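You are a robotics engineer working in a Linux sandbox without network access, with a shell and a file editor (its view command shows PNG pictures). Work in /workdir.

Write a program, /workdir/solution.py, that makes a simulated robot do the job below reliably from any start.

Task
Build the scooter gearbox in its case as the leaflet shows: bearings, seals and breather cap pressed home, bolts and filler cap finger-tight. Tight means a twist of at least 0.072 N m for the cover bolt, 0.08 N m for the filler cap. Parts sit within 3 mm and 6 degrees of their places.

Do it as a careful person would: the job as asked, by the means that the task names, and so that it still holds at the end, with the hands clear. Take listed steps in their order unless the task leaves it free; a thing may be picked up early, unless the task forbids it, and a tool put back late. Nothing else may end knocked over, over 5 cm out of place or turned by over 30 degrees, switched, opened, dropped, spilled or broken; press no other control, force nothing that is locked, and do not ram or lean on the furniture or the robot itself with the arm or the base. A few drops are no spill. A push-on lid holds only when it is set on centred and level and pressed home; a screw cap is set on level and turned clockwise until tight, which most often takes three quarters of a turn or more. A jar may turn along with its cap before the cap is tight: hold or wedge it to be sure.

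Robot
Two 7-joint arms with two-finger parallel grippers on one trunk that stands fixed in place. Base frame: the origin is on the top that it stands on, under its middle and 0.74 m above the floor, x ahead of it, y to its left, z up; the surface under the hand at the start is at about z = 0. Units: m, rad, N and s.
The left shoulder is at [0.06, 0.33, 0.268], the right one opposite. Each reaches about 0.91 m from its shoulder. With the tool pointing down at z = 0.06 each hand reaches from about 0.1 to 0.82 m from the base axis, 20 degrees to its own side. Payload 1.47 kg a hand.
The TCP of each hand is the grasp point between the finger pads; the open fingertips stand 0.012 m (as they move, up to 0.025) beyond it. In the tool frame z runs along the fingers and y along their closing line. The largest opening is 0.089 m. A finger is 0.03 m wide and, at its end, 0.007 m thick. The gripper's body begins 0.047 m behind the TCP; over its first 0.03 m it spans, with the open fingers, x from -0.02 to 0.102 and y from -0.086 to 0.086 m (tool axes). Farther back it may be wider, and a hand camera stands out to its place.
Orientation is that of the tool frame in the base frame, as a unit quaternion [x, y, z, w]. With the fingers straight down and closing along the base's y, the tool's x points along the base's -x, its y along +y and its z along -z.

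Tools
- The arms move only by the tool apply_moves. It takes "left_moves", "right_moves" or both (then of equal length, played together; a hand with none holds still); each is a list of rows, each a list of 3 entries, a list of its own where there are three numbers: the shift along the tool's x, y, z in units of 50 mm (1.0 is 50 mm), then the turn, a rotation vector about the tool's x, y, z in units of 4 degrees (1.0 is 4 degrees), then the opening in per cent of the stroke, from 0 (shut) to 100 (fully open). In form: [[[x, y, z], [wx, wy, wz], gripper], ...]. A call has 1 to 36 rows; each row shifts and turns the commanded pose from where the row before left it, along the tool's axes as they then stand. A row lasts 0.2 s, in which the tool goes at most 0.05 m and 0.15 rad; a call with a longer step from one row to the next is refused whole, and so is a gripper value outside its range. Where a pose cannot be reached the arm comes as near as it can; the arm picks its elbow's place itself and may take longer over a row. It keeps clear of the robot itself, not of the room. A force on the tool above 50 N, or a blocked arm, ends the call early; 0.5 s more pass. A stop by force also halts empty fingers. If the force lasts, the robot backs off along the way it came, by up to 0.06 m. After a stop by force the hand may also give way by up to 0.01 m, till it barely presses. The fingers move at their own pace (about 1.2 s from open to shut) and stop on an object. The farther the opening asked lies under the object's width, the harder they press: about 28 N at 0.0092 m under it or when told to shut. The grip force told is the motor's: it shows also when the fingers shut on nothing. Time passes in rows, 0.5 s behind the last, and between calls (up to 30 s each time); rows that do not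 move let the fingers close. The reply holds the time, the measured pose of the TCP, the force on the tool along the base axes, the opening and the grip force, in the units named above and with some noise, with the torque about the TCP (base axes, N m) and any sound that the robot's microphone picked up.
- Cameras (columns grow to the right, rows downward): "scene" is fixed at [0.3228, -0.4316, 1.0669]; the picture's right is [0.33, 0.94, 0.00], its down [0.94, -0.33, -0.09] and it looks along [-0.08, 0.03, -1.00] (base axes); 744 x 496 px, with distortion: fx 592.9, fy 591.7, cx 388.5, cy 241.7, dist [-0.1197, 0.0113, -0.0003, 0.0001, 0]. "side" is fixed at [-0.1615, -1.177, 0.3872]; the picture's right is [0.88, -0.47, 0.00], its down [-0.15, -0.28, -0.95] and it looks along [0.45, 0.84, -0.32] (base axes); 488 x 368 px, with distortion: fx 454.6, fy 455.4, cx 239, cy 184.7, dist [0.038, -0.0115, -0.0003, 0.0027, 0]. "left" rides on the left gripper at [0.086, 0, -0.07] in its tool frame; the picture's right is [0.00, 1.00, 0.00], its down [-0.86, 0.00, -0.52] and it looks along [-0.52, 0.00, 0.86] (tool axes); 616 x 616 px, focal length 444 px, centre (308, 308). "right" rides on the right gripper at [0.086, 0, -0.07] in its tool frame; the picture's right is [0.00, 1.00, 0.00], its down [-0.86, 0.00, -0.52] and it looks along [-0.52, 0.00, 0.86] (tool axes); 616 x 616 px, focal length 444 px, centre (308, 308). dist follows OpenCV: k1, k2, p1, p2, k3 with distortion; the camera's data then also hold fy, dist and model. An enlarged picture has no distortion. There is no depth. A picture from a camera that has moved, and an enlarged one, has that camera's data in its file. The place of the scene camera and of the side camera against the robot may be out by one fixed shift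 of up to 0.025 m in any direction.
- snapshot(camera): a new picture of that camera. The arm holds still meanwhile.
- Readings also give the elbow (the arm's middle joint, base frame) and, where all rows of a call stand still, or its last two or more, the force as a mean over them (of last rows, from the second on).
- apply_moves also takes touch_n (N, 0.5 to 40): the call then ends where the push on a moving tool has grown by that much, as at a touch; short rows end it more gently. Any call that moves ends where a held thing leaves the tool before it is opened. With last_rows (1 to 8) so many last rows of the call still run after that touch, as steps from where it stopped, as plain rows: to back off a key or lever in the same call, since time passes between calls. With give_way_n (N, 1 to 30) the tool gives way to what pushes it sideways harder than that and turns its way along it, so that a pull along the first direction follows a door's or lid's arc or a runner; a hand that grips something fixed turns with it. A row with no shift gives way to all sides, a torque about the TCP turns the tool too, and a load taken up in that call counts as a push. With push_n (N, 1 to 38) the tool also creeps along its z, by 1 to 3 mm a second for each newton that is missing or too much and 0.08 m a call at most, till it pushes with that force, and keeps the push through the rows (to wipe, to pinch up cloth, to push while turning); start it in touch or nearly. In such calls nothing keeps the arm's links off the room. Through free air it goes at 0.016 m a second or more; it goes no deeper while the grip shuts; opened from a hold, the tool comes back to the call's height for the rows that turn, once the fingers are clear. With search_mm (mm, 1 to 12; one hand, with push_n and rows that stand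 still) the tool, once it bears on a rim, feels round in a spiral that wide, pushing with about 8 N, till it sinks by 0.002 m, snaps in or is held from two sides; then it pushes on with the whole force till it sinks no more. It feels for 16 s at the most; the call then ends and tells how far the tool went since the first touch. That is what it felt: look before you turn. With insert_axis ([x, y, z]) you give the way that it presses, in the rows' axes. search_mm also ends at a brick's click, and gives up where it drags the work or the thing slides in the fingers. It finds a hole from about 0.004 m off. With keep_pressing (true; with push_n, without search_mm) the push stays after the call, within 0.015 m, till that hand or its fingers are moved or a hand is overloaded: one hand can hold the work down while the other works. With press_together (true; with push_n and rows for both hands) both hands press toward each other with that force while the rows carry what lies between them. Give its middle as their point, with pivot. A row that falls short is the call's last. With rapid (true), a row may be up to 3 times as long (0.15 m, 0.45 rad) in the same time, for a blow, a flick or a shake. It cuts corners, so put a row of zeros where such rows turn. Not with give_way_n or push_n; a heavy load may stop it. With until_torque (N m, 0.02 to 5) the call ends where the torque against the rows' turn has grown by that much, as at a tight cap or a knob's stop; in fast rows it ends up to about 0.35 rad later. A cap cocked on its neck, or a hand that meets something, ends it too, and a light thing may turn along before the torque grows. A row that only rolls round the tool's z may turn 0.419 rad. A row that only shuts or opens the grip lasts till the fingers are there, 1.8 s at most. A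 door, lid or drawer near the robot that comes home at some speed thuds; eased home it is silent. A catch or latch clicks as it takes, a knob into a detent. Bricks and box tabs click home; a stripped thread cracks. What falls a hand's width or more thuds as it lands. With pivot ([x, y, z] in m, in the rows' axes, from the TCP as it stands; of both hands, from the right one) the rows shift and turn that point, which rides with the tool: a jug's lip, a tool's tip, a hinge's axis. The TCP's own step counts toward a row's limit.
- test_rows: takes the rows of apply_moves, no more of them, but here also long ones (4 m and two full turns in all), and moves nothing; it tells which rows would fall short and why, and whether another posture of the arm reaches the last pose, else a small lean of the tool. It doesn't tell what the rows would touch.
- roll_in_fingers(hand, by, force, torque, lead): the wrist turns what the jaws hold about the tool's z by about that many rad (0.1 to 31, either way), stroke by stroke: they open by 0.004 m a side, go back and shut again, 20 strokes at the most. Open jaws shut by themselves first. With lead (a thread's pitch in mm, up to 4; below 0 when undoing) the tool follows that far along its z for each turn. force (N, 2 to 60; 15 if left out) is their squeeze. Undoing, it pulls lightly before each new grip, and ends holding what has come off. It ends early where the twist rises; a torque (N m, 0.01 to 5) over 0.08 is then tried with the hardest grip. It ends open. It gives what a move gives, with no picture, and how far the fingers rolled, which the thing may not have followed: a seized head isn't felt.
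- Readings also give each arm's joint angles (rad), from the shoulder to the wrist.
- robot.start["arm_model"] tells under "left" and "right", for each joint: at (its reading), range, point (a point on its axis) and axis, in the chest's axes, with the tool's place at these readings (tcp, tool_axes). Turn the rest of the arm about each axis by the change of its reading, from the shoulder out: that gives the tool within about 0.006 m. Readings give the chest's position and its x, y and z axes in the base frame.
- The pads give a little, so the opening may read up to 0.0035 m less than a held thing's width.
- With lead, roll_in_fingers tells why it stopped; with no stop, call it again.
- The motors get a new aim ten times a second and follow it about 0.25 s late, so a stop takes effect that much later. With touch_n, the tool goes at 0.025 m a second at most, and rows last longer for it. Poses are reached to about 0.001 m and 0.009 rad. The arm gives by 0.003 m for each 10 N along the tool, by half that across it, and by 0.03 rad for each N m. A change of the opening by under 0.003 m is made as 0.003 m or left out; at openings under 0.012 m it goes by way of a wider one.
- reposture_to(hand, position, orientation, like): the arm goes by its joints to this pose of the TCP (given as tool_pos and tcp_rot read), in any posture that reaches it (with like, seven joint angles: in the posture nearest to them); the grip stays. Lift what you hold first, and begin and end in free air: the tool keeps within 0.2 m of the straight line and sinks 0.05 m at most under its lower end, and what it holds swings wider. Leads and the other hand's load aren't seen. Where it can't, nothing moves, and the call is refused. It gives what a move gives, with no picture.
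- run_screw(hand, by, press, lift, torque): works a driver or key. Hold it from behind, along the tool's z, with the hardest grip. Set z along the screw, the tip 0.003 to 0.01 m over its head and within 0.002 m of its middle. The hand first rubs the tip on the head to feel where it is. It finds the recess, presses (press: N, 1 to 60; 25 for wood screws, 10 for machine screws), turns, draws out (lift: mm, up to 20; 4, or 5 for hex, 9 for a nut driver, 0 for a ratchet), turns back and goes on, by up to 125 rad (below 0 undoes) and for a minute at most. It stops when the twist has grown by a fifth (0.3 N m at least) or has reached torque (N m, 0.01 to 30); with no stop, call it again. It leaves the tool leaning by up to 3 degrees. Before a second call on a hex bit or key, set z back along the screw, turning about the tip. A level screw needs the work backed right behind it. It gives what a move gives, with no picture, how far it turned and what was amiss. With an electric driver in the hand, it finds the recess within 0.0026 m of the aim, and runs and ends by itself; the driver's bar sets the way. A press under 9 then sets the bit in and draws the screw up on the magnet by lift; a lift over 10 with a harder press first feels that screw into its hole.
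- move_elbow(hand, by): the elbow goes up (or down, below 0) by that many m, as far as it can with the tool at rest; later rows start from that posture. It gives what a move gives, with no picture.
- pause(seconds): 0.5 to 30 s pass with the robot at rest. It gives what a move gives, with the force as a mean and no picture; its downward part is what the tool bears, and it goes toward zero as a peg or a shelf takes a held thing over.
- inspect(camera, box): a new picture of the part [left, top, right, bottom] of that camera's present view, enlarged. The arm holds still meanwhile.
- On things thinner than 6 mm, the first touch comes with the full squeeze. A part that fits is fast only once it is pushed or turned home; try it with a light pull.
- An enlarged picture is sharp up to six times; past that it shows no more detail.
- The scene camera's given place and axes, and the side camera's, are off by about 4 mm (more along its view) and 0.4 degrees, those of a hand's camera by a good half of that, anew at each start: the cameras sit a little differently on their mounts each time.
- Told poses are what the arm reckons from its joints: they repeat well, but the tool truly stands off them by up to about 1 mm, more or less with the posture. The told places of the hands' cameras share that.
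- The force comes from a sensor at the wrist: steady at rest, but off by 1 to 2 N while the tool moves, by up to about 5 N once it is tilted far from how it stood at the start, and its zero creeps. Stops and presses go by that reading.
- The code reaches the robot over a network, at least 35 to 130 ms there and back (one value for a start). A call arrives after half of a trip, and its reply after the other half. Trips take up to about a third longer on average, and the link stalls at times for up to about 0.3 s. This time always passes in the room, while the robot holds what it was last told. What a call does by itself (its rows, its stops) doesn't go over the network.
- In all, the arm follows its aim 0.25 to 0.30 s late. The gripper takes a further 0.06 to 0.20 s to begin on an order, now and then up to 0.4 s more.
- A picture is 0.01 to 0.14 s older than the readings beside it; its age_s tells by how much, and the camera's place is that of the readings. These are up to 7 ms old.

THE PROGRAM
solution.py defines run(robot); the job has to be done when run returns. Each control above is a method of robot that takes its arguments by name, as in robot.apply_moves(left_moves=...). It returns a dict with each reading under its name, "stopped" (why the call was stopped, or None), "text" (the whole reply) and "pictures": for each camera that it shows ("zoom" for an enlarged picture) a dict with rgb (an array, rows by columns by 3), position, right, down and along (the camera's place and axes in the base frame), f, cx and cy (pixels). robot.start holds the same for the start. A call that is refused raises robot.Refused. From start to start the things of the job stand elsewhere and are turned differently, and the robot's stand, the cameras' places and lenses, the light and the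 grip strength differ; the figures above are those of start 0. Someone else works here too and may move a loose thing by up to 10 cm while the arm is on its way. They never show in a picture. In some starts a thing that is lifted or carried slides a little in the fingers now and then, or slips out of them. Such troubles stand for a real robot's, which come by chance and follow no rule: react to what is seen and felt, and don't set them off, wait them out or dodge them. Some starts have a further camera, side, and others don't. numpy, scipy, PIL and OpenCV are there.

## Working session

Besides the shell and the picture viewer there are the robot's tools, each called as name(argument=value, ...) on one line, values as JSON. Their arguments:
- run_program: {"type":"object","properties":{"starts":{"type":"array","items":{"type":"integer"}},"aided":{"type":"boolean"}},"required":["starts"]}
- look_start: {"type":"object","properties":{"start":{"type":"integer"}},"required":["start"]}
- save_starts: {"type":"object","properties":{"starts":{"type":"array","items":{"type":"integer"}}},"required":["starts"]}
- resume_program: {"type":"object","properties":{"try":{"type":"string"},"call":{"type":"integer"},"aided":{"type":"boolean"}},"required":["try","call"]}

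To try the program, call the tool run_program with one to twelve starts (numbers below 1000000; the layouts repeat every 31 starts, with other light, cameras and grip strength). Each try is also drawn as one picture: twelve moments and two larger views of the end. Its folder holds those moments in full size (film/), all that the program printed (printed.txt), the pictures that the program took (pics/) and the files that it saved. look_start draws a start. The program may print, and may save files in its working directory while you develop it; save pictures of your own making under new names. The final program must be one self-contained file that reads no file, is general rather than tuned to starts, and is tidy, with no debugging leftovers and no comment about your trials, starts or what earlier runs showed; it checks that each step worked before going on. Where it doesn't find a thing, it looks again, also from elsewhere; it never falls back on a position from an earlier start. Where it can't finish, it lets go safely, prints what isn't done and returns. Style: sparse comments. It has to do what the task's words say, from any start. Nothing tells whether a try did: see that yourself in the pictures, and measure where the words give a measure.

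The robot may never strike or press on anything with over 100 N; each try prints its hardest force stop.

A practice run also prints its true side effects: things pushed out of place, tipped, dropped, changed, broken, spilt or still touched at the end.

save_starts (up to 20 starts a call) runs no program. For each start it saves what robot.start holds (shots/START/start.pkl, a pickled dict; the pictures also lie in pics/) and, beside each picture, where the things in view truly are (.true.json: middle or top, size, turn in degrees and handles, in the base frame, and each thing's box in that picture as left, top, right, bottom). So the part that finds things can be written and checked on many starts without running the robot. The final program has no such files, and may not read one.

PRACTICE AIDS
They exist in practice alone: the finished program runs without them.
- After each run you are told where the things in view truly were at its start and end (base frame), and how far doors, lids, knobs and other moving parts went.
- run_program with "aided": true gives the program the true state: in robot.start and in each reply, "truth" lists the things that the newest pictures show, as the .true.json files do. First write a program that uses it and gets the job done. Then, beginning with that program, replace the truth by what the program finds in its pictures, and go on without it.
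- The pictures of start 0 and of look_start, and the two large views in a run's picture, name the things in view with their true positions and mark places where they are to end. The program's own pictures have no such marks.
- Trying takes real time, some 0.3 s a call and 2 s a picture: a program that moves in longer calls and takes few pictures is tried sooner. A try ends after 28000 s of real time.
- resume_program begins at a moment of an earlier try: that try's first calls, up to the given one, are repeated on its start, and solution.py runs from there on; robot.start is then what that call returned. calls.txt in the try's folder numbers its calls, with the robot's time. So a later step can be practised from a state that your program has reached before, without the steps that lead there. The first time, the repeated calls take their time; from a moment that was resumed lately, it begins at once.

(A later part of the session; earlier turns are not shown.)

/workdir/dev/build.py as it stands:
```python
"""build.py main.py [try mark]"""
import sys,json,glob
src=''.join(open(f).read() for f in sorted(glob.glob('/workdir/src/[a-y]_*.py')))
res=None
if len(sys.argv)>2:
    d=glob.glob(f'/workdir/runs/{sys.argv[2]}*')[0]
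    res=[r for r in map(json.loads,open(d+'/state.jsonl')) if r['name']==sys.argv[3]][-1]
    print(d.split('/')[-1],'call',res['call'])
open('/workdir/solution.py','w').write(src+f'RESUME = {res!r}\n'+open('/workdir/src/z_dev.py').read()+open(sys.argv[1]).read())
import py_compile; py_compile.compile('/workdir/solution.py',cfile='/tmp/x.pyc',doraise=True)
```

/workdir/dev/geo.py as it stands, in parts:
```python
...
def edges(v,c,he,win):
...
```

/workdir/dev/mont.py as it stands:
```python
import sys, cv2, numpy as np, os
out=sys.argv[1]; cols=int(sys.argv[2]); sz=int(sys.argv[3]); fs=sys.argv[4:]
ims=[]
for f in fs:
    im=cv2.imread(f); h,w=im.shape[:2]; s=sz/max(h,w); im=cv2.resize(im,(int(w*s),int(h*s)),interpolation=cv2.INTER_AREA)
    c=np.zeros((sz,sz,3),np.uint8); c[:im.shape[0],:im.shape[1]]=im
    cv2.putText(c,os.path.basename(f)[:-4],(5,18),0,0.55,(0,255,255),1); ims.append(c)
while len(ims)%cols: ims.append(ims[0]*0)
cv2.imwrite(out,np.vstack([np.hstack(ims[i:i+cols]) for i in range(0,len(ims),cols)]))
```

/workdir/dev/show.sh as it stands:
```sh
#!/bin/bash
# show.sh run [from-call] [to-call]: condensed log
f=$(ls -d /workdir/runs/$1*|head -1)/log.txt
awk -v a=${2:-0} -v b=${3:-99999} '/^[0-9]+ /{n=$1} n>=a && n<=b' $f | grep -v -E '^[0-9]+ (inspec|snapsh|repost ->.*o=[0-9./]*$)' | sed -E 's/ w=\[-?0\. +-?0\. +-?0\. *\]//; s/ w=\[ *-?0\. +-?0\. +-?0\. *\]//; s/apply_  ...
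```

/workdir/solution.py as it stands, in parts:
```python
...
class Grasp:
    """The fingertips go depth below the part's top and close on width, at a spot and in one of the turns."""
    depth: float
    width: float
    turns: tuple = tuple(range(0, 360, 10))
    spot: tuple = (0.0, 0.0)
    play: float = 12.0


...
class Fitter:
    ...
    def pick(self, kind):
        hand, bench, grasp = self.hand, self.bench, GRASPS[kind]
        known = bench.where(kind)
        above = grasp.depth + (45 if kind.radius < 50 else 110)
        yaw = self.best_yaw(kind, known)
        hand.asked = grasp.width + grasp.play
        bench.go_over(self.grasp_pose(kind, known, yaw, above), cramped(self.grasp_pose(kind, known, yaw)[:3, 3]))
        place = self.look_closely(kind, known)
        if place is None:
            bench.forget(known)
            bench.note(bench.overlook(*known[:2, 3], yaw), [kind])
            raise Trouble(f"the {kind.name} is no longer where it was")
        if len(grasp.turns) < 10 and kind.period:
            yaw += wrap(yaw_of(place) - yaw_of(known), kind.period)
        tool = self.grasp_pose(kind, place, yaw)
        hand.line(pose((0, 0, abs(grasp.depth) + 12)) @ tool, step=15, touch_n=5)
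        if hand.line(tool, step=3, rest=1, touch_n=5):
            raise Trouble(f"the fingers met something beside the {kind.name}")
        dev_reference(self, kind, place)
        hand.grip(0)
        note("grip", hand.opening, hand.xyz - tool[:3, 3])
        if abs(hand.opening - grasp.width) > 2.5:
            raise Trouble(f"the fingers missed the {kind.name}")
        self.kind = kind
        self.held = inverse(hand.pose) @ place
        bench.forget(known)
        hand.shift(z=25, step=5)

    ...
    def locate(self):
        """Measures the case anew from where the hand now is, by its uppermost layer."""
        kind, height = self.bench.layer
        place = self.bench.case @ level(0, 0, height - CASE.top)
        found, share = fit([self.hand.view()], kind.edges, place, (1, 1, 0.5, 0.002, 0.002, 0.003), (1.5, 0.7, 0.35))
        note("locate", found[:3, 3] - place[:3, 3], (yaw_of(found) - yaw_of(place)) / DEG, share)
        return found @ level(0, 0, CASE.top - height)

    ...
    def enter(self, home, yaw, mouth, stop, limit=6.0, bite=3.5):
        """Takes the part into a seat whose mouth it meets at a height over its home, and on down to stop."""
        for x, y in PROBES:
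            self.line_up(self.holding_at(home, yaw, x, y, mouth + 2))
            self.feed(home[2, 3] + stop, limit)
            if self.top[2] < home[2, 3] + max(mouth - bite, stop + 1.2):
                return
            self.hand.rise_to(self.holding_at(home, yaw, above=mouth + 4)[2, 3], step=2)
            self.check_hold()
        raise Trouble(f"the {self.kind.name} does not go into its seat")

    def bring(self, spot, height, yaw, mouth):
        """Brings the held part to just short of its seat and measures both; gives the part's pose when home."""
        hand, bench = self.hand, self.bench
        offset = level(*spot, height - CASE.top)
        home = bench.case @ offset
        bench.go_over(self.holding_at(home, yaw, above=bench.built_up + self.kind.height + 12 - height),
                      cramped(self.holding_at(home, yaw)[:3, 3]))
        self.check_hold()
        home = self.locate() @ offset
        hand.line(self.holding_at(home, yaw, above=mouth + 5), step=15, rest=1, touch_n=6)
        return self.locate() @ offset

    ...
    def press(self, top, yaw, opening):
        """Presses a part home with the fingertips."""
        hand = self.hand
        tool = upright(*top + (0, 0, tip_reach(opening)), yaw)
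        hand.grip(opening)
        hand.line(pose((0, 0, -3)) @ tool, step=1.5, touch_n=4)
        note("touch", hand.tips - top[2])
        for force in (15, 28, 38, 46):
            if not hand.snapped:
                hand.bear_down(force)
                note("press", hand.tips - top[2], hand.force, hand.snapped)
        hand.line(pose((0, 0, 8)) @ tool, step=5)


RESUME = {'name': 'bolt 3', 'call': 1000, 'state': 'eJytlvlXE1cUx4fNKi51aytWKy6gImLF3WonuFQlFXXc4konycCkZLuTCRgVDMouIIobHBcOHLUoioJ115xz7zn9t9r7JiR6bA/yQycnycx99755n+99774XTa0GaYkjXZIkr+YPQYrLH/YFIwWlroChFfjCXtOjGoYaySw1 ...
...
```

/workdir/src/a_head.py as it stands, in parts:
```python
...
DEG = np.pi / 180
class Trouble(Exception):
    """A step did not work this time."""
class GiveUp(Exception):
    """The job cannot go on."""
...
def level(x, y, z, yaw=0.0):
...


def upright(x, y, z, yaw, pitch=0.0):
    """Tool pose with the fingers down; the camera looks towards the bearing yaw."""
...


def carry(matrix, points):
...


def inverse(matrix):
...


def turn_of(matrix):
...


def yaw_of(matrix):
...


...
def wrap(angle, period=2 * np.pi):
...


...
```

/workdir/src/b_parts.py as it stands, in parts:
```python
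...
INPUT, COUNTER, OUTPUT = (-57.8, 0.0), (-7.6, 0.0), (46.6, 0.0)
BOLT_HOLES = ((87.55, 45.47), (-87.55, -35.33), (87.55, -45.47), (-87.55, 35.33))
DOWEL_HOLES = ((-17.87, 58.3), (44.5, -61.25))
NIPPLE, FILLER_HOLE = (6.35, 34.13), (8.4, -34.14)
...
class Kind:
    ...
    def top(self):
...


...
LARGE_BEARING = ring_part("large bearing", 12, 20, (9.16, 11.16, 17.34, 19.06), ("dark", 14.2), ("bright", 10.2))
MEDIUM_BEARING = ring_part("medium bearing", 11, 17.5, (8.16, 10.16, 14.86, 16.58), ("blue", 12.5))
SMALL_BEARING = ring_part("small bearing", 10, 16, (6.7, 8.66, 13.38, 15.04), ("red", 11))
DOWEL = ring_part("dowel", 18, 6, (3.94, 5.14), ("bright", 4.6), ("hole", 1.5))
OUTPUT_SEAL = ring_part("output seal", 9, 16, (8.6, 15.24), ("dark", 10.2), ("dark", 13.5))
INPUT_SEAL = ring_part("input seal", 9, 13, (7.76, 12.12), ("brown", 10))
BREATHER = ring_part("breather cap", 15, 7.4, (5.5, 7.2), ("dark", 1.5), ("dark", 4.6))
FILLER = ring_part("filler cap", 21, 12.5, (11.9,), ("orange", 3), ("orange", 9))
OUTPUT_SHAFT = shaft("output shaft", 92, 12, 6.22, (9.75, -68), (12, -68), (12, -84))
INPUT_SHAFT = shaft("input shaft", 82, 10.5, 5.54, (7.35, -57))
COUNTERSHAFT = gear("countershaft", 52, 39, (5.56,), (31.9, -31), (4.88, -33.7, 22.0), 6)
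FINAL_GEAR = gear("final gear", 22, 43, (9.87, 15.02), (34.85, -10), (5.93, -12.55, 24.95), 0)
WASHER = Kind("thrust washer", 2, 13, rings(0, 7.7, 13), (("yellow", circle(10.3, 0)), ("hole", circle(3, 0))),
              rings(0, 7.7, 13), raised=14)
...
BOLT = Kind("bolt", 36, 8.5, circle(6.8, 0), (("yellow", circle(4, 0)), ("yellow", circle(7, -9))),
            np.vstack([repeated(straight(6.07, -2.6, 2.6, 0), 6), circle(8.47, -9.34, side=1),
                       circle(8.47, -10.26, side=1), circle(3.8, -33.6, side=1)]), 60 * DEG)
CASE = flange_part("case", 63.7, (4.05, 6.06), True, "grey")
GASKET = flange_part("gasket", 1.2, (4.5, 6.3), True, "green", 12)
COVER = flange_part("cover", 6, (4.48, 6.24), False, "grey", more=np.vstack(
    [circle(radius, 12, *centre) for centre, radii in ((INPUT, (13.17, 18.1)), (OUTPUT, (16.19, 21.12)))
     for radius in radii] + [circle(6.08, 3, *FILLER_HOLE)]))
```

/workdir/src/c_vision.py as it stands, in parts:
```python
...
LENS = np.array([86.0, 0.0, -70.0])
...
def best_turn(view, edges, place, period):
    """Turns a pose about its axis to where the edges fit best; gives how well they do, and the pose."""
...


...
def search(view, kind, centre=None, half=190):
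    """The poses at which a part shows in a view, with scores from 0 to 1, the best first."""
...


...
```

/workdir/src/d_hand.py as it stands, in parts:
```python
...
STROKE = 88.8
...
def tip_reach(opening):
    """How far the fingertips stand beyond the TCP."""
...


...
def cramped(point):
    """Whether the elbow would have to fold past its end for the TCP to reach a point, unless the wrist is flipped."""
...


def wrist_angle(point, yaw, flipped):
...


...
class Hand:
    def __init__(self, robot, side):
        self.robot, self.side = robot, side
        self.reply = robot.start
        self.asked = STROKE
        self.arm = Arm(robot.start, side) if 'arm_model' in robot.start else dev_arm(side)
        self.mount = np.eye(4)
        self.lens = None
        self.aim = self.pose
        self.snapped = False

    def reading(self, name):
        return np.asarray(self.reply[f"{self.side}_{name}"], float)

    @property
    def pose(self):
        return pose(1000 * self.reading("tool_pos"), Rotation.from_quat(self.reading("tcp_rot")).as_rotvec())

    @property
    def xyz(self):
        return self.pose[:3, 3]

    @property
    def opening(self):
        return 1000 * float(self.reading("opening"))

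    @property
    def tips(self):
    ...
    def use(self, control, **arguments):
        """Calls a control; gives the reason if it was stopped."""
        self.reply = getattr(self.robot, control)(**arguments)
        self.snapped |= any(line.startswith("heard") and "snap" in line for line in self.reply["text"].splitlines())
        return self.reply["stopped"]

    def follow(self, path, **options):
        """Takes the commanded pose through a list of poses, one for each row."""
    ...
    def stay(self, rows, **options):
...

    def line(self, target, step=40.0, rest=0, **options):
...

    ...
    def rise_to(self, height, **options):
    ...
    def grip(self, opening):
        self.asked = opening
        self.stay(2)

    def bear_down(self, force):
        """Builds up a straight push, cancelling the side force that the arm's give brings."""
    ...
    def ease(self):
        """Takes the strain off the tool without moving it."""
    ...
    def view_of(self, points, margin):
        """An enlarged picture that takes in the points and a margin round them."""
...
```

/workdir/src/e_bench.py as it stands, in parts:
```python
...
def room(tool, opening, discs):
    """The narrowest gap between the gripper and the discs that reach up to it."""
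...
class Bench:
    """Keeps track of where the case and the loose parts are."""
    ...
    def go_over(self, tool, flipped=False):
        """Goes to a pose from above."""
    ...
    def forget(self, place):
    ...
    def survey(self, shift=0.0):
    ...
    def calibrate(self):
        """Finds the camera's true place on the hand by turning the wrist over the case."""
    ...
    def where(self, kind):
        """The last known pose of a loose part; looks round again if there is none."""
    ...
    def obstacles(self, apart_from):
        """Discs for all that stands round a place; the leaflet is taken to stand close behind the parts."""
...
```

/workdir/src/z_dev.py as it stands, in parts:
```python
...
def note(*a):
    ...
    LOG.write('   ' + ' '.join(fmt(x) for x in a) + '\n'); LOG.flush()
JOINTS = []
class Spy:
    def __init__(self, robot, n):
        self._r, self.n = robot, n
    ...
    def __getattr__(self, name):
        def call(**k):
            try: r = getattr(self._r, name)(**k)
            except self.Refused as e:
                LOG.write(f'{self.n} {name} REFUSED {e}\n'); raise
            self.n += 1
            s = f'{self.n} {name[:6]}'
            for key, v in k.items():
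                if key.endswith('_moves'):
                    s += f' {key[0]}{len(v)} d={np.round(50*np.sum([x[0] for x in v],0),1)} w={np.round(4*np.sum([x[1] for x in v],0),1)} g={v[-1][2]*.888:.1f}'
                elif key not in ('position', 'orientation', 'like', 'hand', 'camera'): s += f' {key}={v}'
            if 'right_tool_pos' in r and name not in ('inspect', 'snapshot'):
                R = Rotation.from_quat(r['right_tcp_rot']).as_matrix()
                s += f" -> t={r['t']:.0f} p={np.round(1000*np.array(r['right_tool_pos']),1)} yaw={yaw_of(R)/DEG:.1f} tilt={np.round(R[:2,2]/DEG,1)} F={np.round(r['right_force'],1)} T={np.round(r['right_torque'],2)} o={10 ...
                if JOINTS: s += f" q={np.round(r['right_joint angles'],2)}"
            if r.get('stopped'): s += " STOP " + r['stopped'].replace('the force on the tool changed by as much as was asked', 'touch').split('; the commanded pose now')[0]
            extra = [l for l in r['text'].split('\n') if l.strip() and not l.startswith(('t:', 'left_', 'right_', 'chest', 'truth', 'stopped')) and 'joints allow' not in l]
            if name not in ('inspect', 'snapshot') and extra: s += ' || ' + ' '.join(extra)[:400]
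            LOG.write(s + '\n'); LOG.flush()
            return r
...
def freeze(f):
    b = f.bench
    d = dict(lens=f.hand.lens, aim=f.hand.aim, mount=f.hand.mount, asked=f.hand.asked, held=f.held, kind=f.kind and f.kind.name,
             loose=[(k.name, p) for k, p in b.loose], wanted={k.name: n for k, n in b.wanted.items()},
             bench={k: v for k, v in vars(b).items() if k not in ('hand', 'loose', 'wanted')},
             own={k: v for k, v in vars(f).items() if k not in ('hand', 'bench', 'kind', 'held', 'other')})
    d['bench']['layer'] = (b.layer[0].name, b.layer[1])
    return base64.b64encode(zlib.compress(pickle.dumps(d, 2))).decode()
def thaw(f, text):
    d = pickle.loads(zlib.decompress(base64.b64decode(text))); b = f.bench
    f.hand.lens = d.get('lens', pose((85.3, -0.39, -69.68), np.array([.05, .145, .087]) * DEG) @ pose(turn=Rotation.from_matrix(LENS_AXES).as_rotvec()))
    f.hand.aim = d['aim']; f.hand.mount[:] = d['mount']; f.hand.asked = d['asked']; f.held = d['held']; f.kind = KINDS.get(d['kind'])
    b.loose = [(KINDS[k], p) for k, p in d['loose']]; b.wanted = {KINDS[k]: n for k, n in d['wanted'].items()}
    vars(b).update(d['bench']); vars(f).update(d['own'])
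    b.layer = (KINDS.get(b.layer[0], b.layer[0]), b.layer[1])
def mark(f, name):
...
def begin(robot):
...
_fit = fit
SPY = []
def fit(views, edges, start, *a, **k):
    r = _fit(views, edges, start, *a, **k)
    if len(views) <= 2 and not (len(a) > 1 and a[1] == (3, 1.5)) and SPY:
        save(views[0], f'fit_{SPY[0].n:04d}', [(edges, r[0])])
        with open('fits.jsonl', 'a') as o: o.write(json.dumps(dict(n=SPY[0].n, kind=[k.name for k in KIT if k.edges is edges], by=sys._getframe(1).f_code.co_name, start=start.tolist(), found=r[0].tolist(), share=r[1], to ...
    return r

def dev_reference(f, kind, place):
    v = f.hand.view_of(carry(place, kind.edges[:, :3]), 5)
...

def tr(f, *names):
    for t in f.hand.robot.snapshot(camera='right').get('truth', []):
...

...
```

```bash
cd /workdir && cp -r src src_old && python - <<'E'
p='src/d_hand.py'
s=open(p).read()
s=s.replace("""        self.aim = self.pose
        self.snapped = False
""","""        self.aim = self.pose
        self.holds = 0.0
        self.snapped = False
""")
s=s.replace("""    @property
    def flipped(self):""","""    @property
    def twist(self):
        return float(self.reading("torque")[2])

    @property
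    def flipped(self):""")
s=s.replace("""        return self.reply["stopped"]

""","""        if self.opening < self.holds - 4:
            self.aim, self.holds = self.pose, 0.0
            raise Trouble("the part slipped out of the fingers")
        return self.reply["stopped"]

""")
s=s.replace("""        self.asked = opening
        self.stay(2)
""","""        self.asked, self.holds = opening, 0.0
        self.stay(2)

    def roll(self, by, lead):
        \"\"\"Screws clockwise, stroke by stroke; gives how far, and whether the twist rose.\"\"\"
        self.holds = 0.0
        stopped = self.use("roll_in_fingers", hand=self.side, by=by, force=15, torque=0.1, lead=lead)
        self.aim, self.asked = self.pose, self.opening
        return float(self.reply["fingers rolled"]), bool(stopped)
""")
open(p,'w').write(s)
E
cat > src/f_job.py <<'E'
# The job

@dataclass(frozen=True)
class Grasp:
    """The fingertips go depth below the part's top and close on width, at a spot and in one of the turns."""
    depth: float
    width: float
    turns: tuple = tuple(range(0, 360, 10))
    spot: tuple = (0.0, 0.0)
    play: float = 12.0


@dataclass(frozen=True)
class Seat:
    """Where a part belongs: a spot on the case's plan and the height of its top.

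    The hand comes turned by turn degrees against the case. On its way down the part passes gates: at each it may
    catch at the first height over its home and is through at the second. It is then let go, pressed with the
    fingers opened to press, or screwed with a lead.
    """
    kind: Kind
    spot: tuple
    height: float
    turn: float
    gates: tuple
    limit: float = 6.0
    press: float = None
    lead: float = None


GRASPS = {
    LARGE_BEARING: Grasp(6.5, 39.6), MEDIUM_BEARING: Grasp(6, 34.6), SMALL_BEARING: Grasp(5.5, 31.6),
    OUTPUT_SHAFT: Grasp(28, 16.6), INPUT_SHAFT: Grasp(28, 14.7), COUNTERSHAFT: Grasp(10.5, 14.7),
    FINAL_GEAR: Grasp(8.5, 30), WASHER: Grasp(4.5, 26, (90, 270)), DOWEL: Grasp(12.5, 12),
    GASKET: Grasp(3.2, 6, (-2,), (-3.0, -49.5)), COVER: Grasp(-1.5, 42.2, (90, 270), OUTPUT),
    BOLT: Grasp(6.5, 13, tuple(range(30, 360, 60)), play=10),
    OUTPUT_SEAL: Grasp(5, 32), INPUT_SEAL: Grasp(5, 26), BREATHER: Grasp(9, 14.5), FILLER: Grasp(8, 24.5),
}
SEATS = (
    Seat(SMALL_BEARING, INPUT, 25.7, 0, ((8, 5.5),), press=0),
    Seat(MEDIUM_BEARING, COUNTER, 26.7, 180, ((8, 5),), press=0),
    Seat(LARGE_BEARING, OUTPUT, 27.7, 180, ((8, 4.5),), press=0),
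    Seat(OUTPUT_SHAFT, OUTPUT, 112, 180, ((8, 1.7),)),
    Seat(INPUT_SHAFT, INPUT, 100, 0, ((8, 1.7),)),
    Seat(COUNTERSHAFT, COUNTER, 71, 180, ((14, 10.5), (8, 1.7))),
    Seat(FINAL_GEAR, OUTPUT, 65, 180, ((69, 64.5), (20, 15), (3, 2))),
    Seat(WASHER, COUNTER, 60, 180, ((13, 5.5),)),
    Seat(DOWEL, DOWEL_HOLES[0], 73.6, 285, ((8, 6.5),), 8, press=0),
    Seat(DOWEL, DOWEL_HOLES[1], 73.6, 105, ((8, 6.5),), 8, press=0),
    Seat(GASKET, (0, 0), 65, 0, ((10, 5),), 2),
    Seat(COVER, (0, 0), 71.1, 0, ((47, 41), (35, 29), (9, 1.5)), 8),
    *(Seat(BOLT, hole, 82, turn, ((25, 20), (10, 9.3)), 4, lead=1.25)
      for hole, turn in zip(BOLT_HOLES, (230, 205, 215, 265))),
    Seat(OUTPUT_SEAL, OUTPUT, 88.4, 180, ((32.6, 27), (5, 3.8)), press=19.5),
    Seat(INPUT_SEAL, INPUT, 88.4, 180, ((20.6, 15), (5, 3.8)), press=17.5),
    Seat(BREATHER, NIPPLE, 89, 270, ((8.6, 6.6),), press=0),
    Seat(FILLER, FILLER_HOLE, 88, 180, ((7.1, 6.3),), 4, lead=1.5),
)
PROBES = ((0, 0), (0.9, 0), (-0.9, 0), (0, 0.9), (0, -0.9), (1.8, 0), (-1.8, 0), (1.2, 1.5), (-1.2, -1.5),
          (1.2, -1.5), (-1.2, 1.5))
TIGHT = 0.12  # N m


def grasp_pose(kind, place, yaw, above=0.0):
    grasp = GRASPS[kind]
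    x, y, z = carry(place, (*grasp.spot, -grasp.depth))
    return upright(x, y, z + tip_reach(grasp.width) + above, yaw)


def leeway(kind, across, along, tilt):
    return across, across, along, tilt, tilt, 0.05 if kind.period else 1e-3


class Fitter:
    def __init__(self, robot):
        self.hand = Hand(robot, "right")
        self.bench = Bench(self.hand)
        self.kind = None
        self.origin = None
        self.held = None
        self.seen = None
        self.clearness = 0.0

    # Taking a part

    def best_yaw(self, kind, place):
        grasp, discs = GRASPS[kind], self.bench.obstacles(place)

        def merit(yaw):
            tool = grasp_pose(kind, place, yaw)
            gap = room(tool, grasp.width + grasp.play, discs)
            wrist = abs(wrist_angle(tool[:2, 3], yaw, cramped(tool[:3, 3])))
            return min(gap, 15) - 100 * max(wrist - 2.6, 0) - 0.5 * wrist

        return max(yaw_of(place) + np.array(grasp.turns) * DEG, key=merit)

    def look_closely(self, kind, place):
        """The pose of a loose part as seen from just above it."""
        view = self.hand.view_of(carry(place, ((0, 0, 0), (0, 0, -kind.height))), kind.radius + 14)
        for _, guess in search(view, kind, place, 14)[:1]:
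            found, share = fit([view], kind.edges, guess, leeway(kind, 2, 0.1, 0.004))
            note("look", kind.name, found[:3, 3] - place[:3, 3], found[2, 3] - kind.top, share)
            if share > 0.4:
                return found
        raise Trouble(f"the {kind.name} is no longer where it was")

    def pick(self, kind):
        hand, bench, grasp = self.hand, self.bench, GRASPS[kind]
        known = bench.where(kind)
        above = grasp.depth + (45 if kind.radius < 50 else 110)
        yaw = self.best_yaw(kind, known)
        hand.asked = grasp.width + grasp.play
        bench.go_over(grasp_pose(kind, known, yaw, above), cramped(grasp_pose(kind, known, yaw)[:3, 3]))
        place = self.look_closely(kind, known)
        if len(grasp.turns) < 10 and kind.period:
            yaw += wrap(yaw_of(place) - yaw_of(known), kind.period)
        tool = grasp_pose(kind, place, yaw)
        if (hand.line(pose((0, 0, abs(grasp.depth) + 12)) @ tool, step=15, touch_n=5)
                or hand.line(tool, step=3, rest=1, touch_n=5)):
            raise Trouble(f"the fingers met something beside the {kind.name}")
        hand.grip(0)
        note("grip", hand.opening, hand.xyz - tool[:3, 3], hand.force)
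        if abs(hand.opening - grasp.width) > 2.5:
            raise Trouble(f"the fingers missed the {kind.name}")
        self.learn_hold(kind, place)
        self.kind, self.origin, hand.holds = kind, (place, yaw), hand.opening
        bench.forget(known)
        hand.shift(z=25, step=5)

    def learn_hold(self, kind, place):
        """Measures the gripped part while it still rests, so that its height is known."""
        hand = self.hand
        view = hand.view_of(carry(place, kind.edges[:, :3]), 8)
        resting, self.clearness = fit([view], kind.edges, place, leeway(kind, 2, 0.01, 0.02), (2, 1, 0.5, 0.25))
        seen, share = fit([view], kind.edges, resting, leeway(kind, 1, 1, 0.02))
        self.held, self.seen = inverse(hand.pose) @ resting, inverse(hand.pose) @ seen
        note("ref", (inverse(hand.pose) @ place)[:3, 3], self.held[:3, 3], self.seen[:3, 3], self.seen[:2, 2] / DEG, self.clearness, share)
        if self.clearness < 0.25:
            raise Trouble(f"the fingers have no proper hold of the {kind.name}")

    def check_hold(self):
        """Measures how the part has shifted in the fingers."""
        hand, kind = self.hand, self.kind
        expected = hand.pose @ self.seen
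        view = hand.view_of(carry(expected, kind.edges[:, :3]), 8)
        reaches = (4, 2, 1, 0.5, 0.25) if kind.radius > 50 else (1, 0.5, 0.25)
        place, share = fit([view], kind.edges, expected, leeway(kind, 1, 1, 0.02), reaches)
        if share < 0.7 * self.clearness:
            pads = hand.pose @ pose((0, 0, 21))
            guesses = [pads @ pose((x, 0, z), (0, tilt * DEG, 0)) @ inverse(pads) @ expected
                       for x, z, tilt in product((-3, 0, 3), (-2, 0, 2, 4, 7, 10), (-8, 0, 8))]
            place, share = max((fit([view], kind.edges, guess, leeway(kind, 2, 2, 0.1), (2, 1, 0.5, 0.25))
                                for guess in guesses), key=lambda entry: entry[1])
            note("wide", share)
        seen = inverse(hand.pose) @ place
        shift = (seen - self.seen)[:3, 3]
        sight = (self.seen[:3, 3] - LENS) / np.linalg.norm(self.seen[:3, 3] - LENS)
        note("hold", self.held[:3, 3], shift, np.cross(shift, sight)[1], seen[:2, 2] / DEG, share)
        if share < 0.45 * self.clearness:
            raise Trouble(f"the {kind.name} sits badly in the fingers")
        if kind.radius < 50 and abs(np.cross(shift, sight)[1]) < 0.35:
            # Distance from the lens is the least sure, so it is kept unless the part has moved across the picture.
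            shift -= sight * (shift @ sight)
            seen[:3, 3] = self.seen[:3, 3] + shift
        self.held = pose(self.held[:3, 3] + shift, turn_of(seen)) if kind.radius < 50 else seen
        self.seen = seen

    # Setting it in

    def locate(self):
        """Measures the case anew from where the hand now is, by its uppermost layer."""
        kind, height = self.bench.layer
        place = self.bench.case @ level(0, 0, height - CASE.top)
        found, share = fit([self.hand.view()], kind.edges, place, (1, 1, 0.5, 0.002, 0.002, 0.003), (1.5, 0.7, 0.35))
        note("locate", found[:3, 3] - place[:3, 3], (yaw_of(found) - yaw_of(place)) / DEG, share)
        return (found if share > 0.25 else place) @ level(0, 0, CASE.top - height)

    def holding_at(self, home, yaw, above=0.0):
        """The tool pose that holds the part level over its home; a round part is turned so that the hand has yaw."""
        if self.kind.period < np.pi:
            home = level(*home[:3, 3], yaw - yaw_of(inverse(self.held)))
        return pose((0, 0, above)) @ home @ inverse(self.held)

    def over(self, home):
        """How far the held part is above its home."""
        return (self.hand.pose @ self.held)[2, 3] - home[2, 3]

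    def bring(self, seat, yaw):
        """Brings the held part to just short of its seat and measures both; gives the part's pose when home."""
        hand, bench = self.hand, self.bench
        offset = level(*seat.spot, seat.height - CASE.top)
        home = bench.case @ offset
        bench.go_over(self.holding_at(home, yaw, bench.built_up + self.kind.height + 16 - seat.height),
                      cramped(self.holding_at(home, yaw)[:3, 3]))
        self.check_hold()
        home = self.locate() @ offset
        if hand.line(self.holding_at(home, yaw, seat.gates[0][0] + 5), step=15, rest=1, touch_n=6):
            raise Trouble(f"the {self.kind.name} met something above its seat")
        self.check_hold()
        return self.locate() @ offset

    def line_up(self, tool):
        """Goes to a pose just short of a gate and makes sure that the part's foot is centred there."""
        hand, foot = self.hand, carry(self.held, (0, 0, -self.kind.height))
        aim = tool
        for _ in range(4):
            if hand.line(aim, step=3, touch_n=6):
                break
            miss = carry(hand.pose, foot) - carry(tool, foot)
            note("lined", miss)
            if np.hypot(*miss[:2]) < 0.4:
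                break
            aim = pose(miss * (-0.5, -0.5, 0)) @ aim
            hand.shift(z=3)

    def feed(self, home, stop, limit):
        """Lowers the part in small steps, giving way sideways, until it is down to stop over its home or it bears."""
        hand, free = self.hand, self.free
        for _ in range(int(self.over(home) - stop) + 8):
            push = hand.force - free
            if self.over(home) < stop + 0.4 or push[2] > limit:
                break
            hand.shift(*0.2 * push[:2] * (np.hypot(*push[:2]) > 1), -1.3)
        note("fed", self.over(home), hand.force - free)

    def enter(self, home, yaw, gates, limit):
        """Takes the part down through the gates, feeling round for each one at which it catches."""
        hand = self.hand
        self.free = hand.force
        for number, (mouth, through) in enumerate(gates):
            for tried, (x, y) in enumerate(PROBES):
                if tried or not number:
                    shift = level(0, 0, 0, yaw)[:3, :2] @ (x, y)
                    self.line_up(self.holding_at(pose(shift) @ home, yaw, mouth + 2))
                elif self.over(home) > mouth + 4:
                    hand.shift(z=mouth + 2 - self.over(home), step=2, touch_n=4)
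                self.feed(home, through - (1.2 if number + 1 < len(gates) else self.last_stretch()), limit)
                if self.over(home) < through:
                    break
                hand.ease()
                hand.shift(z=max(mouth + 5 - self.over(home), 3), step=2)
                self.check_hold()
            else:
                raise Trouble(f"the {self.kind.name} does not go into its seat")

    def last_stretch(self):
        return 3.5 if self.kind in (BOLT, FILLER, FINAL_GEAR, COVER, DOWEL, BREATHER) else 1.2

    def let_go(self, play):
        hand = self.hand
        hand.ease()
        hand.grip(hand.opening + play)
        hand.shift(z=abs(GRASPS[self.kind].depth) + 10, step=5)
        self.kind = None

    def press(self, seat, home, yaw):
        """Presses a part home with the fingertips."""
        hand = self.hand
        tool = upright(*home[:3, 3] + (0, 0, tip_reach(seat.press)), yaw)
        hand.grip(seat.press)
        hand.line(pose((0, 0, -2)) @ tool, step=1.5, touch_n=4)
        note("touch", hand.tips - home[2, 3])
        for force in (15, 28, 38, 46, 49):
            if hand.snapped or force > 40 and hand.tips < home[2, 3] + 0.7 and seat.kind is DOWEL:
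                break
            hand.bear_down(force)
            note("press", hand.tips - home[2, 3], hand.force, hand.snapped)
        proud = hand.tips - home[2, 3]
        hand.ease()
        hand.shift(z=10, step=5)
        return proud

    def sight(self, kind, home, above):
        """The pose of a part that stands about so far above its home, and the share of its edges that show."""
        view = self.hand.view_of(carry(pose((0, 0, above)) @ home, kind.edges[:, :3]), 8)
        guesses = [pose((0, 0, above + step)) @ home for step in (0, -2, 2, 4)]
        if 0 < kind.period < np.pi:
            guesses = [best_turn(view, kind.edges, guess, kind.period)[1] for guess in guesses]
        place, share = max((fit([view], kind.edges, guess, leeway(kind, 0.5, 1, 0.01), (1.5, 0.7, 0.3)) for guess in guesses),
                           key=lambda entry: entry[1])
        note("sight", kind.name, (place - home)[:3, 3], place[:2, 2] / DEG, share)
        return place, share

    def screw(self, seat, home):
        """Runs the held part down its thread and tightens it."""
        hand, kind = self.hand, seat.kind
        above = self.over(home)
        hand.ease()
        self.kind = None
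        for _ in range(8):
            rolled, stopped = hand.roll(13, seat.lead)
            hand.grip(GRASPS[kind].width + 8)
            place, share = self.sight(kind, home, max(above - seat.lead * rolled / (2 * np.pi), 0))
            if share < 0.3:
                raise Trouble(f"the {kind.name} has left its hole")
            above = place[2, 3] - home[2, 3]
            yaw = yaw_of(hand.pose) + 60 * DEG * (hand.reading("joint angles")[6] > -1.8)
            if kind.period:
                yaw += wrap(yaw_of(place) + GRASPS[kind].turns[0] * DEG - yaw, kind.period)
            hand.line(grasp_pose(kind, place, yaw), step=3)
            if stopped and self.tighten():
                hand.shift(z=GRASPS[kind].depth + 10, step=5)
                return above
        raise Trouble(f"the {kind.name} does not come tight")

    def tighten(self):
        """Turns the part in small steps until it holds a steady twist."""
        hand, opening = self.hand, self.hand.opening
        twists, zero = [], hand.twist
        hand.grip(0)
        while len(twists) < 20 and not (len(twists) > 2 and min(twists[-3:]) > TIGHT):
            hand.line(hand.aim @ pose(turn=(0, 0, 1.5 * DEG)))
            twists.append(hand.twist - zero)
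        note("twists", zero, np.array(twists), hand.opening)
        hand.grip(opening)
        return min(twists[-3:]) > TIGHT

    def put_back(self):
        """Returns the held part to where it was taken from."""
        hand, kind, (place, yaw) = self.hand, self.kind, self.origin
        hand.ease()
        hand.rise_to(self.bench.built_up + kind.height + 30, step=5)
        self.bench.go_over(self.holding_at(place, yaw, 30), cramped(self.holding_at(place, yaw)[:3, 3]))
        self.enter(place, yaw, ((18, 12), (4, 2)), 4)
        self.let_go(8)

    def install(self, seat):
        hand, bench, kind = self.hand, self.bench, seat.kind
        yaw = yaw_of(bench.case) + seat.turn * DEG
        self.pick(kind)
        home = self.bring(seat, yaw)
        hand.snapped = False
        self.enter(home, yaw, seat.gates, seat.limit)
        if seat.lead:
            self.screw(seat, home)
        else:
            self.let_go(3 if seat.height < CASE.top and seat.press is not None else 6)
        if seat.press is not None:
            self.press(seat, home, yaw)
        hand.rise_to(seat.height + (70 if kind.radius < 50 else 120), step=15)
        self.sight(kind, home, 0)
        bench.wanted[kind] -= 1
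        bench.built_up = max(bench.built_up, seat.height)
        if kind.period > np.pi:
            bench.layer = (kind, seat.height)

    def complete(self, seat):
        for _ in range(4):
            try:
                return self.install(seat)
            except Trouble as trouble:
                print(trouble)
                note("TROUBLE", trouble)
                hand = self.hand
                if hand.holds:
                    self.put_back()
                else:
                    self.kind = None
                    hand.ease()
                    hand.grip(min(hand.opening + 8, STROKE))
                    hand.shift(z=30, step=5)
                self.bench.survey()
        raise GiveUp(f"the {seat.kind.name} could not be fitted")


E
python - <<'E'
p='/workdir/src/z_dev.py'
s=open(p).read()
s=s.replace("""            self.n += 1
""","""            self.n += 1
            if name in ('inspect', 'snapshot') and r.get('truth'):
                TRUTH.write(json.dumps(dict(n=self.n, t=[(t['name'], t['centre'], t['yaw'], t['tilt'], t['foot_top_z']) for t in r['truth']])) + '\\n'); TRUTH.flush()
""")
s=s.replace("JOINTS = []\n","JOINTS = []\nTRUTH = open('truth.jsonl', 'w')\n")
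s=s.replace("d = dict(lens=f.hand.lens,","d = dict(holds=f.hand.holds, lens=f.hand.lens,")
s=s.replace("    f.hand.aim = d['aim'];","    f.hand.holds = d.get('holds', 0.0); f.hand.aim = d['aim'];")
s=s.replace("""    if len(views) <= 2 and not (len(a) > 1 and a[1] == (3, 1.5)) and SPY:
""","""    if len(views) <= 2 and not (len(a) > 1 and a[1] == (3, 1.5)) and SPY and r[1] > BEST.get(SPY[0].n, -1):
        BEST[SPY[0].n] = r[1]
""")
s=s.replace("SPY = []\n","SPY = []\nBEST = {}\n")
i=s.index("def dev_reference"); j=s.index("def tr(f")
s=s[:i]+s[j:]
open(p,'w').write(s)
E
cat > dev/full.py <<'E'
def run(robot):
    f = begin(robot); hand, bench = f.hand, f.bench
    if not RESUME:
        left = Hand(hand.robot, 'left')
        left.rise_to(390); left.line(upright(320,170,400,-20*DEG))
        bench.survey()
        bench.calibrate()
        mark(f, 's0')
    first = FIRST if 'FIRST' in globals() else int(RESUME['name'][1:]) if RESUME else 0
    try:
        for n, seat in list(enumerate(SEATS))[first:globals().get('LAST', 99)]:
            note('#####', n, seat.kind.name)
            f.complete(seat)
            mark(f, f's{n + 1}')
        hand.rise_to(240)
        print('done')
    except (GiveUp, Trouble) as e:
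        print('gave up at', n, e); note('GAVE UP', e)
E
(echo "FIRST = 17"; cat dev/full.py) > /tmp/m.py; python dev/build.py /tmp/m.py 026_start0 'output seal'
```

```text
026_start0 call 1058
```

resume_program(try="026_start0", call=1058, aided=true)

```text
start 0: the program ran to its end; ended at 2173 s after 352 calls; force stops 0; side effects: none; picture: runs/029_start0/film.png
truly, at the start (base frame, m): input shaft middle [0.417, -0.317, 0.047], turned -87.0 degrees; countershaft middle [0.422, -0.402, 0.032], turned -87.0 degrees; output shaft middle [0.427, -0.487, 0.052], turned -87.0 degrees; final gear middle [0.273, -0.648, 0.011], turned -94.0 degrees; thrust washer middle [0.386, -0.597, 0.015], turned -106.0 degrees; hollow dowel middle [0.116, -0.6, 0.009], turned -68.0 degrees; hollow dowel middle [0.203, -0.604, 0.009], turned -57.0 degrees; case gasket middle [0.375, -0.154, 0.013], turned -97.0 degrees; gearbox cover middle [0.176, -0.138, 0.009], turned -68.0 degrees; small ball bearing middle [0.156, -0.641, 0.005], turned -98.0 degrees; medium ball bearing middle [0.157, -0.718, 0.006], turned -82.0 degrees; large ball bearing middle [0.07, -0.696, 0.006], turned -77.0 degrees; cover bolt middle [0.448, -0.548, 0.018], turned -88.0 degrees; cover bolt middle [0.45, -0.584, 0.018], turned -88.0 degrees; cover bolt middle [0.451, -0.62, 0.018], turned -88.0 degrees; cover bolt middle [0.452, -0.656, 0.018], turned -88.0 degrees
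truly, at the end (base frame, m): input shaft middle [0.24, -0.373, 0.059], turned 94.0 degrees; output shaft middle [0.24, -0.477, 0.066], turned -87.0 degrees; hollow dowel middle [0.298, -0.413, 0.065], turned 36.0 degrees; hollow dowel middle [0.179, -0.475, 0.065], turned -161.0 degrees; case gasket middle [0.239, -0.432, 0.065], turned -90.0 degrees; gearbox cover middle [0.238, -0.431, 0.074], turned -90.0 degrees; cover bolt middle [0.285, -0.518, 0.064], turned -69.0 degrees; cover bolt middle [0.275, -0.343, 0.064], turned 51.0 degrees; cover bolt middle [0.195, -0.518, 0.064], turned -18.0 degrees; cover bolt middle [0.205, -0.343, 0.064], turned 1.0 degrees; small oil seal middle [0.24, -0.373, 0.084], turned -147.0 degrees; large oil seal middle [0.24, -0.477, 0.084], turned -106.0 degrees; filler cap middle [0.29, -0.725, 0.011], turned -95.0 degrees; breather cap middle [0.274, -0.437, 0.082], turned -36.0 degrees; slide guide middle [0.217, 0.035, 0.008], turned 180.0 degrees; variator nut middle [0.155, 0.055, 0.007], turned 90.0 degrees
the fingers missed the input seal
the breather cap is no longer where it was
the breather cap is no longer where it was
the filler cap is no longer where it was
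the filler cap is no longer where it was
the filler cap is no longer where it was
the filler cap is no longer where it was
gave up at 19 the filler cap could not be fitted
```

```bash
cd /workdir; W=260 dev/show.sh 029 | grep -E '^ |^=|roll_i|STOP|REFUS|reach|heard'
```

```text
 ##### 17 input seal
 look input seal [-1.74 -0.04 0.04] 0.04 0.91
 grip 0.00 [-0.03 -0.44 0.46] [-0.8 -0.4 -0.3]
 TROUBLE the fingers missed the input seal
 look input seal [ 0.76 -0.33 0.03] 0.03 0.90
 grip 25.50 [-0.21 -0.21 0.17] [-0.8 -0.5 0.1]
 ref [ 0.01 -0.37 19.97] [-0. -0.14 19.97] [ 0.13 -0.14 19.82] [-0.02 0.22] 0.97 0.94
1104 reposture_to REFUSED it found no way there; nothing moved
1106 reposture_to REFUSED it found no way there; nothing moved
 hold [-0. -0.14 19.97] [-0.01 -0.01 0.01] 0.00 [0.05 0.15] 0.95
 locate [-0.03 -0.23 -0.05] 0.05 0.69
 hold [-0. -0.15 19.97] [-0.01 0. 0.01] -0.00 [0.05 0.15] 0.95
 locate [ 0.01 -0.06 0.22] 0.08 0.64
 lined [ 0.24 -0.11 0.55]
 fed 14.05 [ 0.2 -0.5 0.4]
 fed 2.85 [-0.3 -0.4 0.2]
1138 r10 d=[ 0. -0.1 14.7] w=[ 0.1 -0. 0. ] g=17.5 touch_n=4 -> t=1863 p=[ 240.5 -372.8 115. ] yaw=90.1 tilt=[-0.4 -0.1] F=[-1. -0.4 0.8] T=[ 0.07 -0.15 -0.01] o=17.7/0 STOP row 10: touch
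 touch 1.42
1139 r3 d=[0.1 0.1 3.9] g=17.5 -> t=1865 p=[ 241. -372.6 113.5] yaw=90.1 tilt=[-0.4 -0.1] F=[-1.8 0. 9.1] T=[ 0.07 -0.05 -0.03] o=17.7/1 || heard: snap
 press -0.08 [-2.7 -0.6 14.5] True
 sight input seal [-0.24 -0.71 1.42] [ 0.14 -1.48] 0.71
===== s18 at call 1145
 ##### 18 breather cap
 look breather cap [ 0.55 -1.74 0.04] 0.04 0.40
 TROUBLE the breather cap is no longer where it was
 look breather cap [ 0.18 -2.3 0.06] 0.06 0.35
 TROUBLE the breather cap is no longer where it was
 look breather cap [-0.12 -0.71 -0. ] -0.00 0.59
 grip 14.70 [0.11 0.19 0.5 ] [-0.9 -0.5 0. ]
 ref [ 0.17 0.19 16.3 ] [ 1.01 -0.11 16.3 ] [-1.46 -0.16 18.99] [-6.88 -0.19] 0.44 0.60
 hold [ 1.01 -0.11 16.3 ] [-0.63 -0.01 0.66] -0.01 [-6.44 -0.14] 0.68
 locate [-0.83 0.58 -0.41] 0.02 0.52
 hold [ 1.02 -0.12 16.31] [-0.52 0.01 0.54] -0.01 [-6.38 0.01] 0.70
 locate [-0.72 0.44 0.15] -0.07 0.51
 lined [ 0.38 -0.56 0.51]
 lined [ 0.58 -0.56 0.61]
 lined [ 0.48 -0.46 0.21]
 lined [-0.52 0.04 0.11]
 fed 9.40 [0.2 0.2 6.7]
 hold [ 1.03 -0.11 16.32] [-0.59 -0. 0.58] 0.01 [-6.51 -0.07] 0.62
 lined [ 0.4 -0.78 0.42]
 lined [0. 0.16 0.32]
 fed 9.52 [-0.9 0.5 9.3]
 hold [ 1.02 -0.11 16.31] [-0.58 -0. 0.58] 0.01 [-6.67 -0.12] 0.63
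 lined [ 0.05 -0.29 0.83]
 fed 2.33 [ 0.2 -0.2 0.9]
1268 r10 d=[-2.2 0.1 14.8] w=[-0.1 6.7 0. ] g=0.0 touch_n=4 -> t=2017 p=[ 274.2 -437.3 114.7] yaw=179.8 tilt=[-1. 0.] F=[-0.8 -0.6 0.6] T=[ 0.11 -0.12 -0.03] o=0.0/22 STOP row 10: touch
 touch 1.44
 press 1.04 [-3.8 1.6 15.3] False
1272 r3 d=[-0.4 -0.2 3.9] g=0.0 -> t=2021 p=[ 274.3 -437.3 113.4] yaw=179.9 tilt=[-0.7 -0.1] F=[-7.5 3.8 23.1] T=[ 0.17 0.08 -0.01] o=0.0/22 || heard: snap
 press 0.04 [-4.5 4. 27.4] True
 sight breather cap [ 2.71 -0.21 2.44] [1.21 0.11] 0.62
===== s19 at call 1280
 ##### 19 filler cap
 TROUBLE the filler cap is no longer where it was
 TROUBLE the filler cap is no longer where it was
 TROUBLE the filler cap is no longer where it was
 TROUBLE the filler cap is no longer where it was
 GAVE UP the filler cap could not be fitted
```

```bash
cd /workdir && ls runs/029_start0/fit_* | tr '\n' ' '; tail -30 runs/029_start0/calls.txt | cut -c1-100 | head -5; ls runs/029_start0/pics | tail -70 | grep png | tr '\n' ' '; grep -E "inspec|snaps" runs/029_start0/log.txt | grep -v '390\]' | tail -22
```

```text
runs/029_start0/fit_1062.jpg runs/029_start0/fit_1097.jpg runs/029_start0/fit_1101.jpg runs/029_start0/fit_1118.jpg runs/029_start0/fit_1119.jpg runs/029_start0/fit_1121.jpg runs/029_start0/fit_1122.jpg runs/029_start0/fit_1144.jpg runs/029_start0/fit_1152.jpg runs/029_start0/fit_1184.jpg runs/029_start0/fit_1216.jpg runs/029_start0/fit_1220.jpg runs/029_start0/fit_1225.jpg runs/029_start0/fit_1226.jpg runs/029_start0/fit_1228.jpg runs/029_start0/fit_1229.jpg runs/029_start0/fit_1246.jpg runs/029_start0/fit_1256.jpg runs/029_start0/fit_1279.jpg 1379 2144.2 s apply_moves
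1380 2144.3 s inspect
1381 2145.6 s apply_moves
1382 2147.6 s apply_moves
1383 2148.8 s apply_moves
1409_zoom.png 1412_zoom.png 1413_zoom.png 1416_zoom.png 1417_zoom.png 1420_zoom.png 1421_zoom.png 1426_zoom.png 1427_zoom.png 1431_zoom.png 1437_zoom.png 1438_zoom.png 1441_zoom.png 1442_zoom.png 1445_zoom.png 1446_zoom.png 1449_zoom.png 1450_zoom.png 1453_zoom.png 1454_zoom.png 1458_zoom.png 1459_zoom.png 1463_zoom.png 1469_zoom.png 1470_zoom.png 1473_zoom.png 1474_zoom.png 1477_zoom.png 1478_zoom.png 1481_zoom.png 1482_zoom.png 1485_zoom.png 1486_zoom.png 1490_zoom.png 1491_zoom.png 1097 inspec box=[231, 227, 386, 382]
1101 inspec box=[233, 329, 380, 476]
1118 inspec box=[233, 329, 380, 476]
1119 snapsh
1121 inspec box=[233, 329, 380, 476]
1122 snapsh
1144 inspec box=[256, 253, 364, 361]
1152 inspec box=[243, 236, 374, 367]
1184 inspec box=[243, 236, 374, 367]
1216 inspec box=[243, 236, 374, 367]
1220 inspec box=[251, 356, 365, 470]
1225 inspec box=[251, 355, 362, 466]
1226 snapsh
1228 inspec box=[251, 355, 362, 466]
1229 snapsh
1246 inspec box=[251, 355, 362, 466]
1256 inspec box=[251, 355, 362, 466]
1279 inspec box=[255, 253, 358, 356]
1284 inspec box=[226, 219, 389, 382]
1316 inspec box=[226, 216, 389, 379]
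1348 inspec box=[227, 217, 390, 380]
1380 inspec box=[225, 218, 388, 381]
```

```bash
cd /workdir/runs/029_start0 && python ../../dev/mont.py /tmp/m.jpg 4 380 fit_1101.jpg fit_1144.jpg fit_1152.jpg fit_1216.jpg fit_1220.jpg fit_1225.jpg fit_1279.jpg pics/1463_zoom.png
```

```text
(no output)
```

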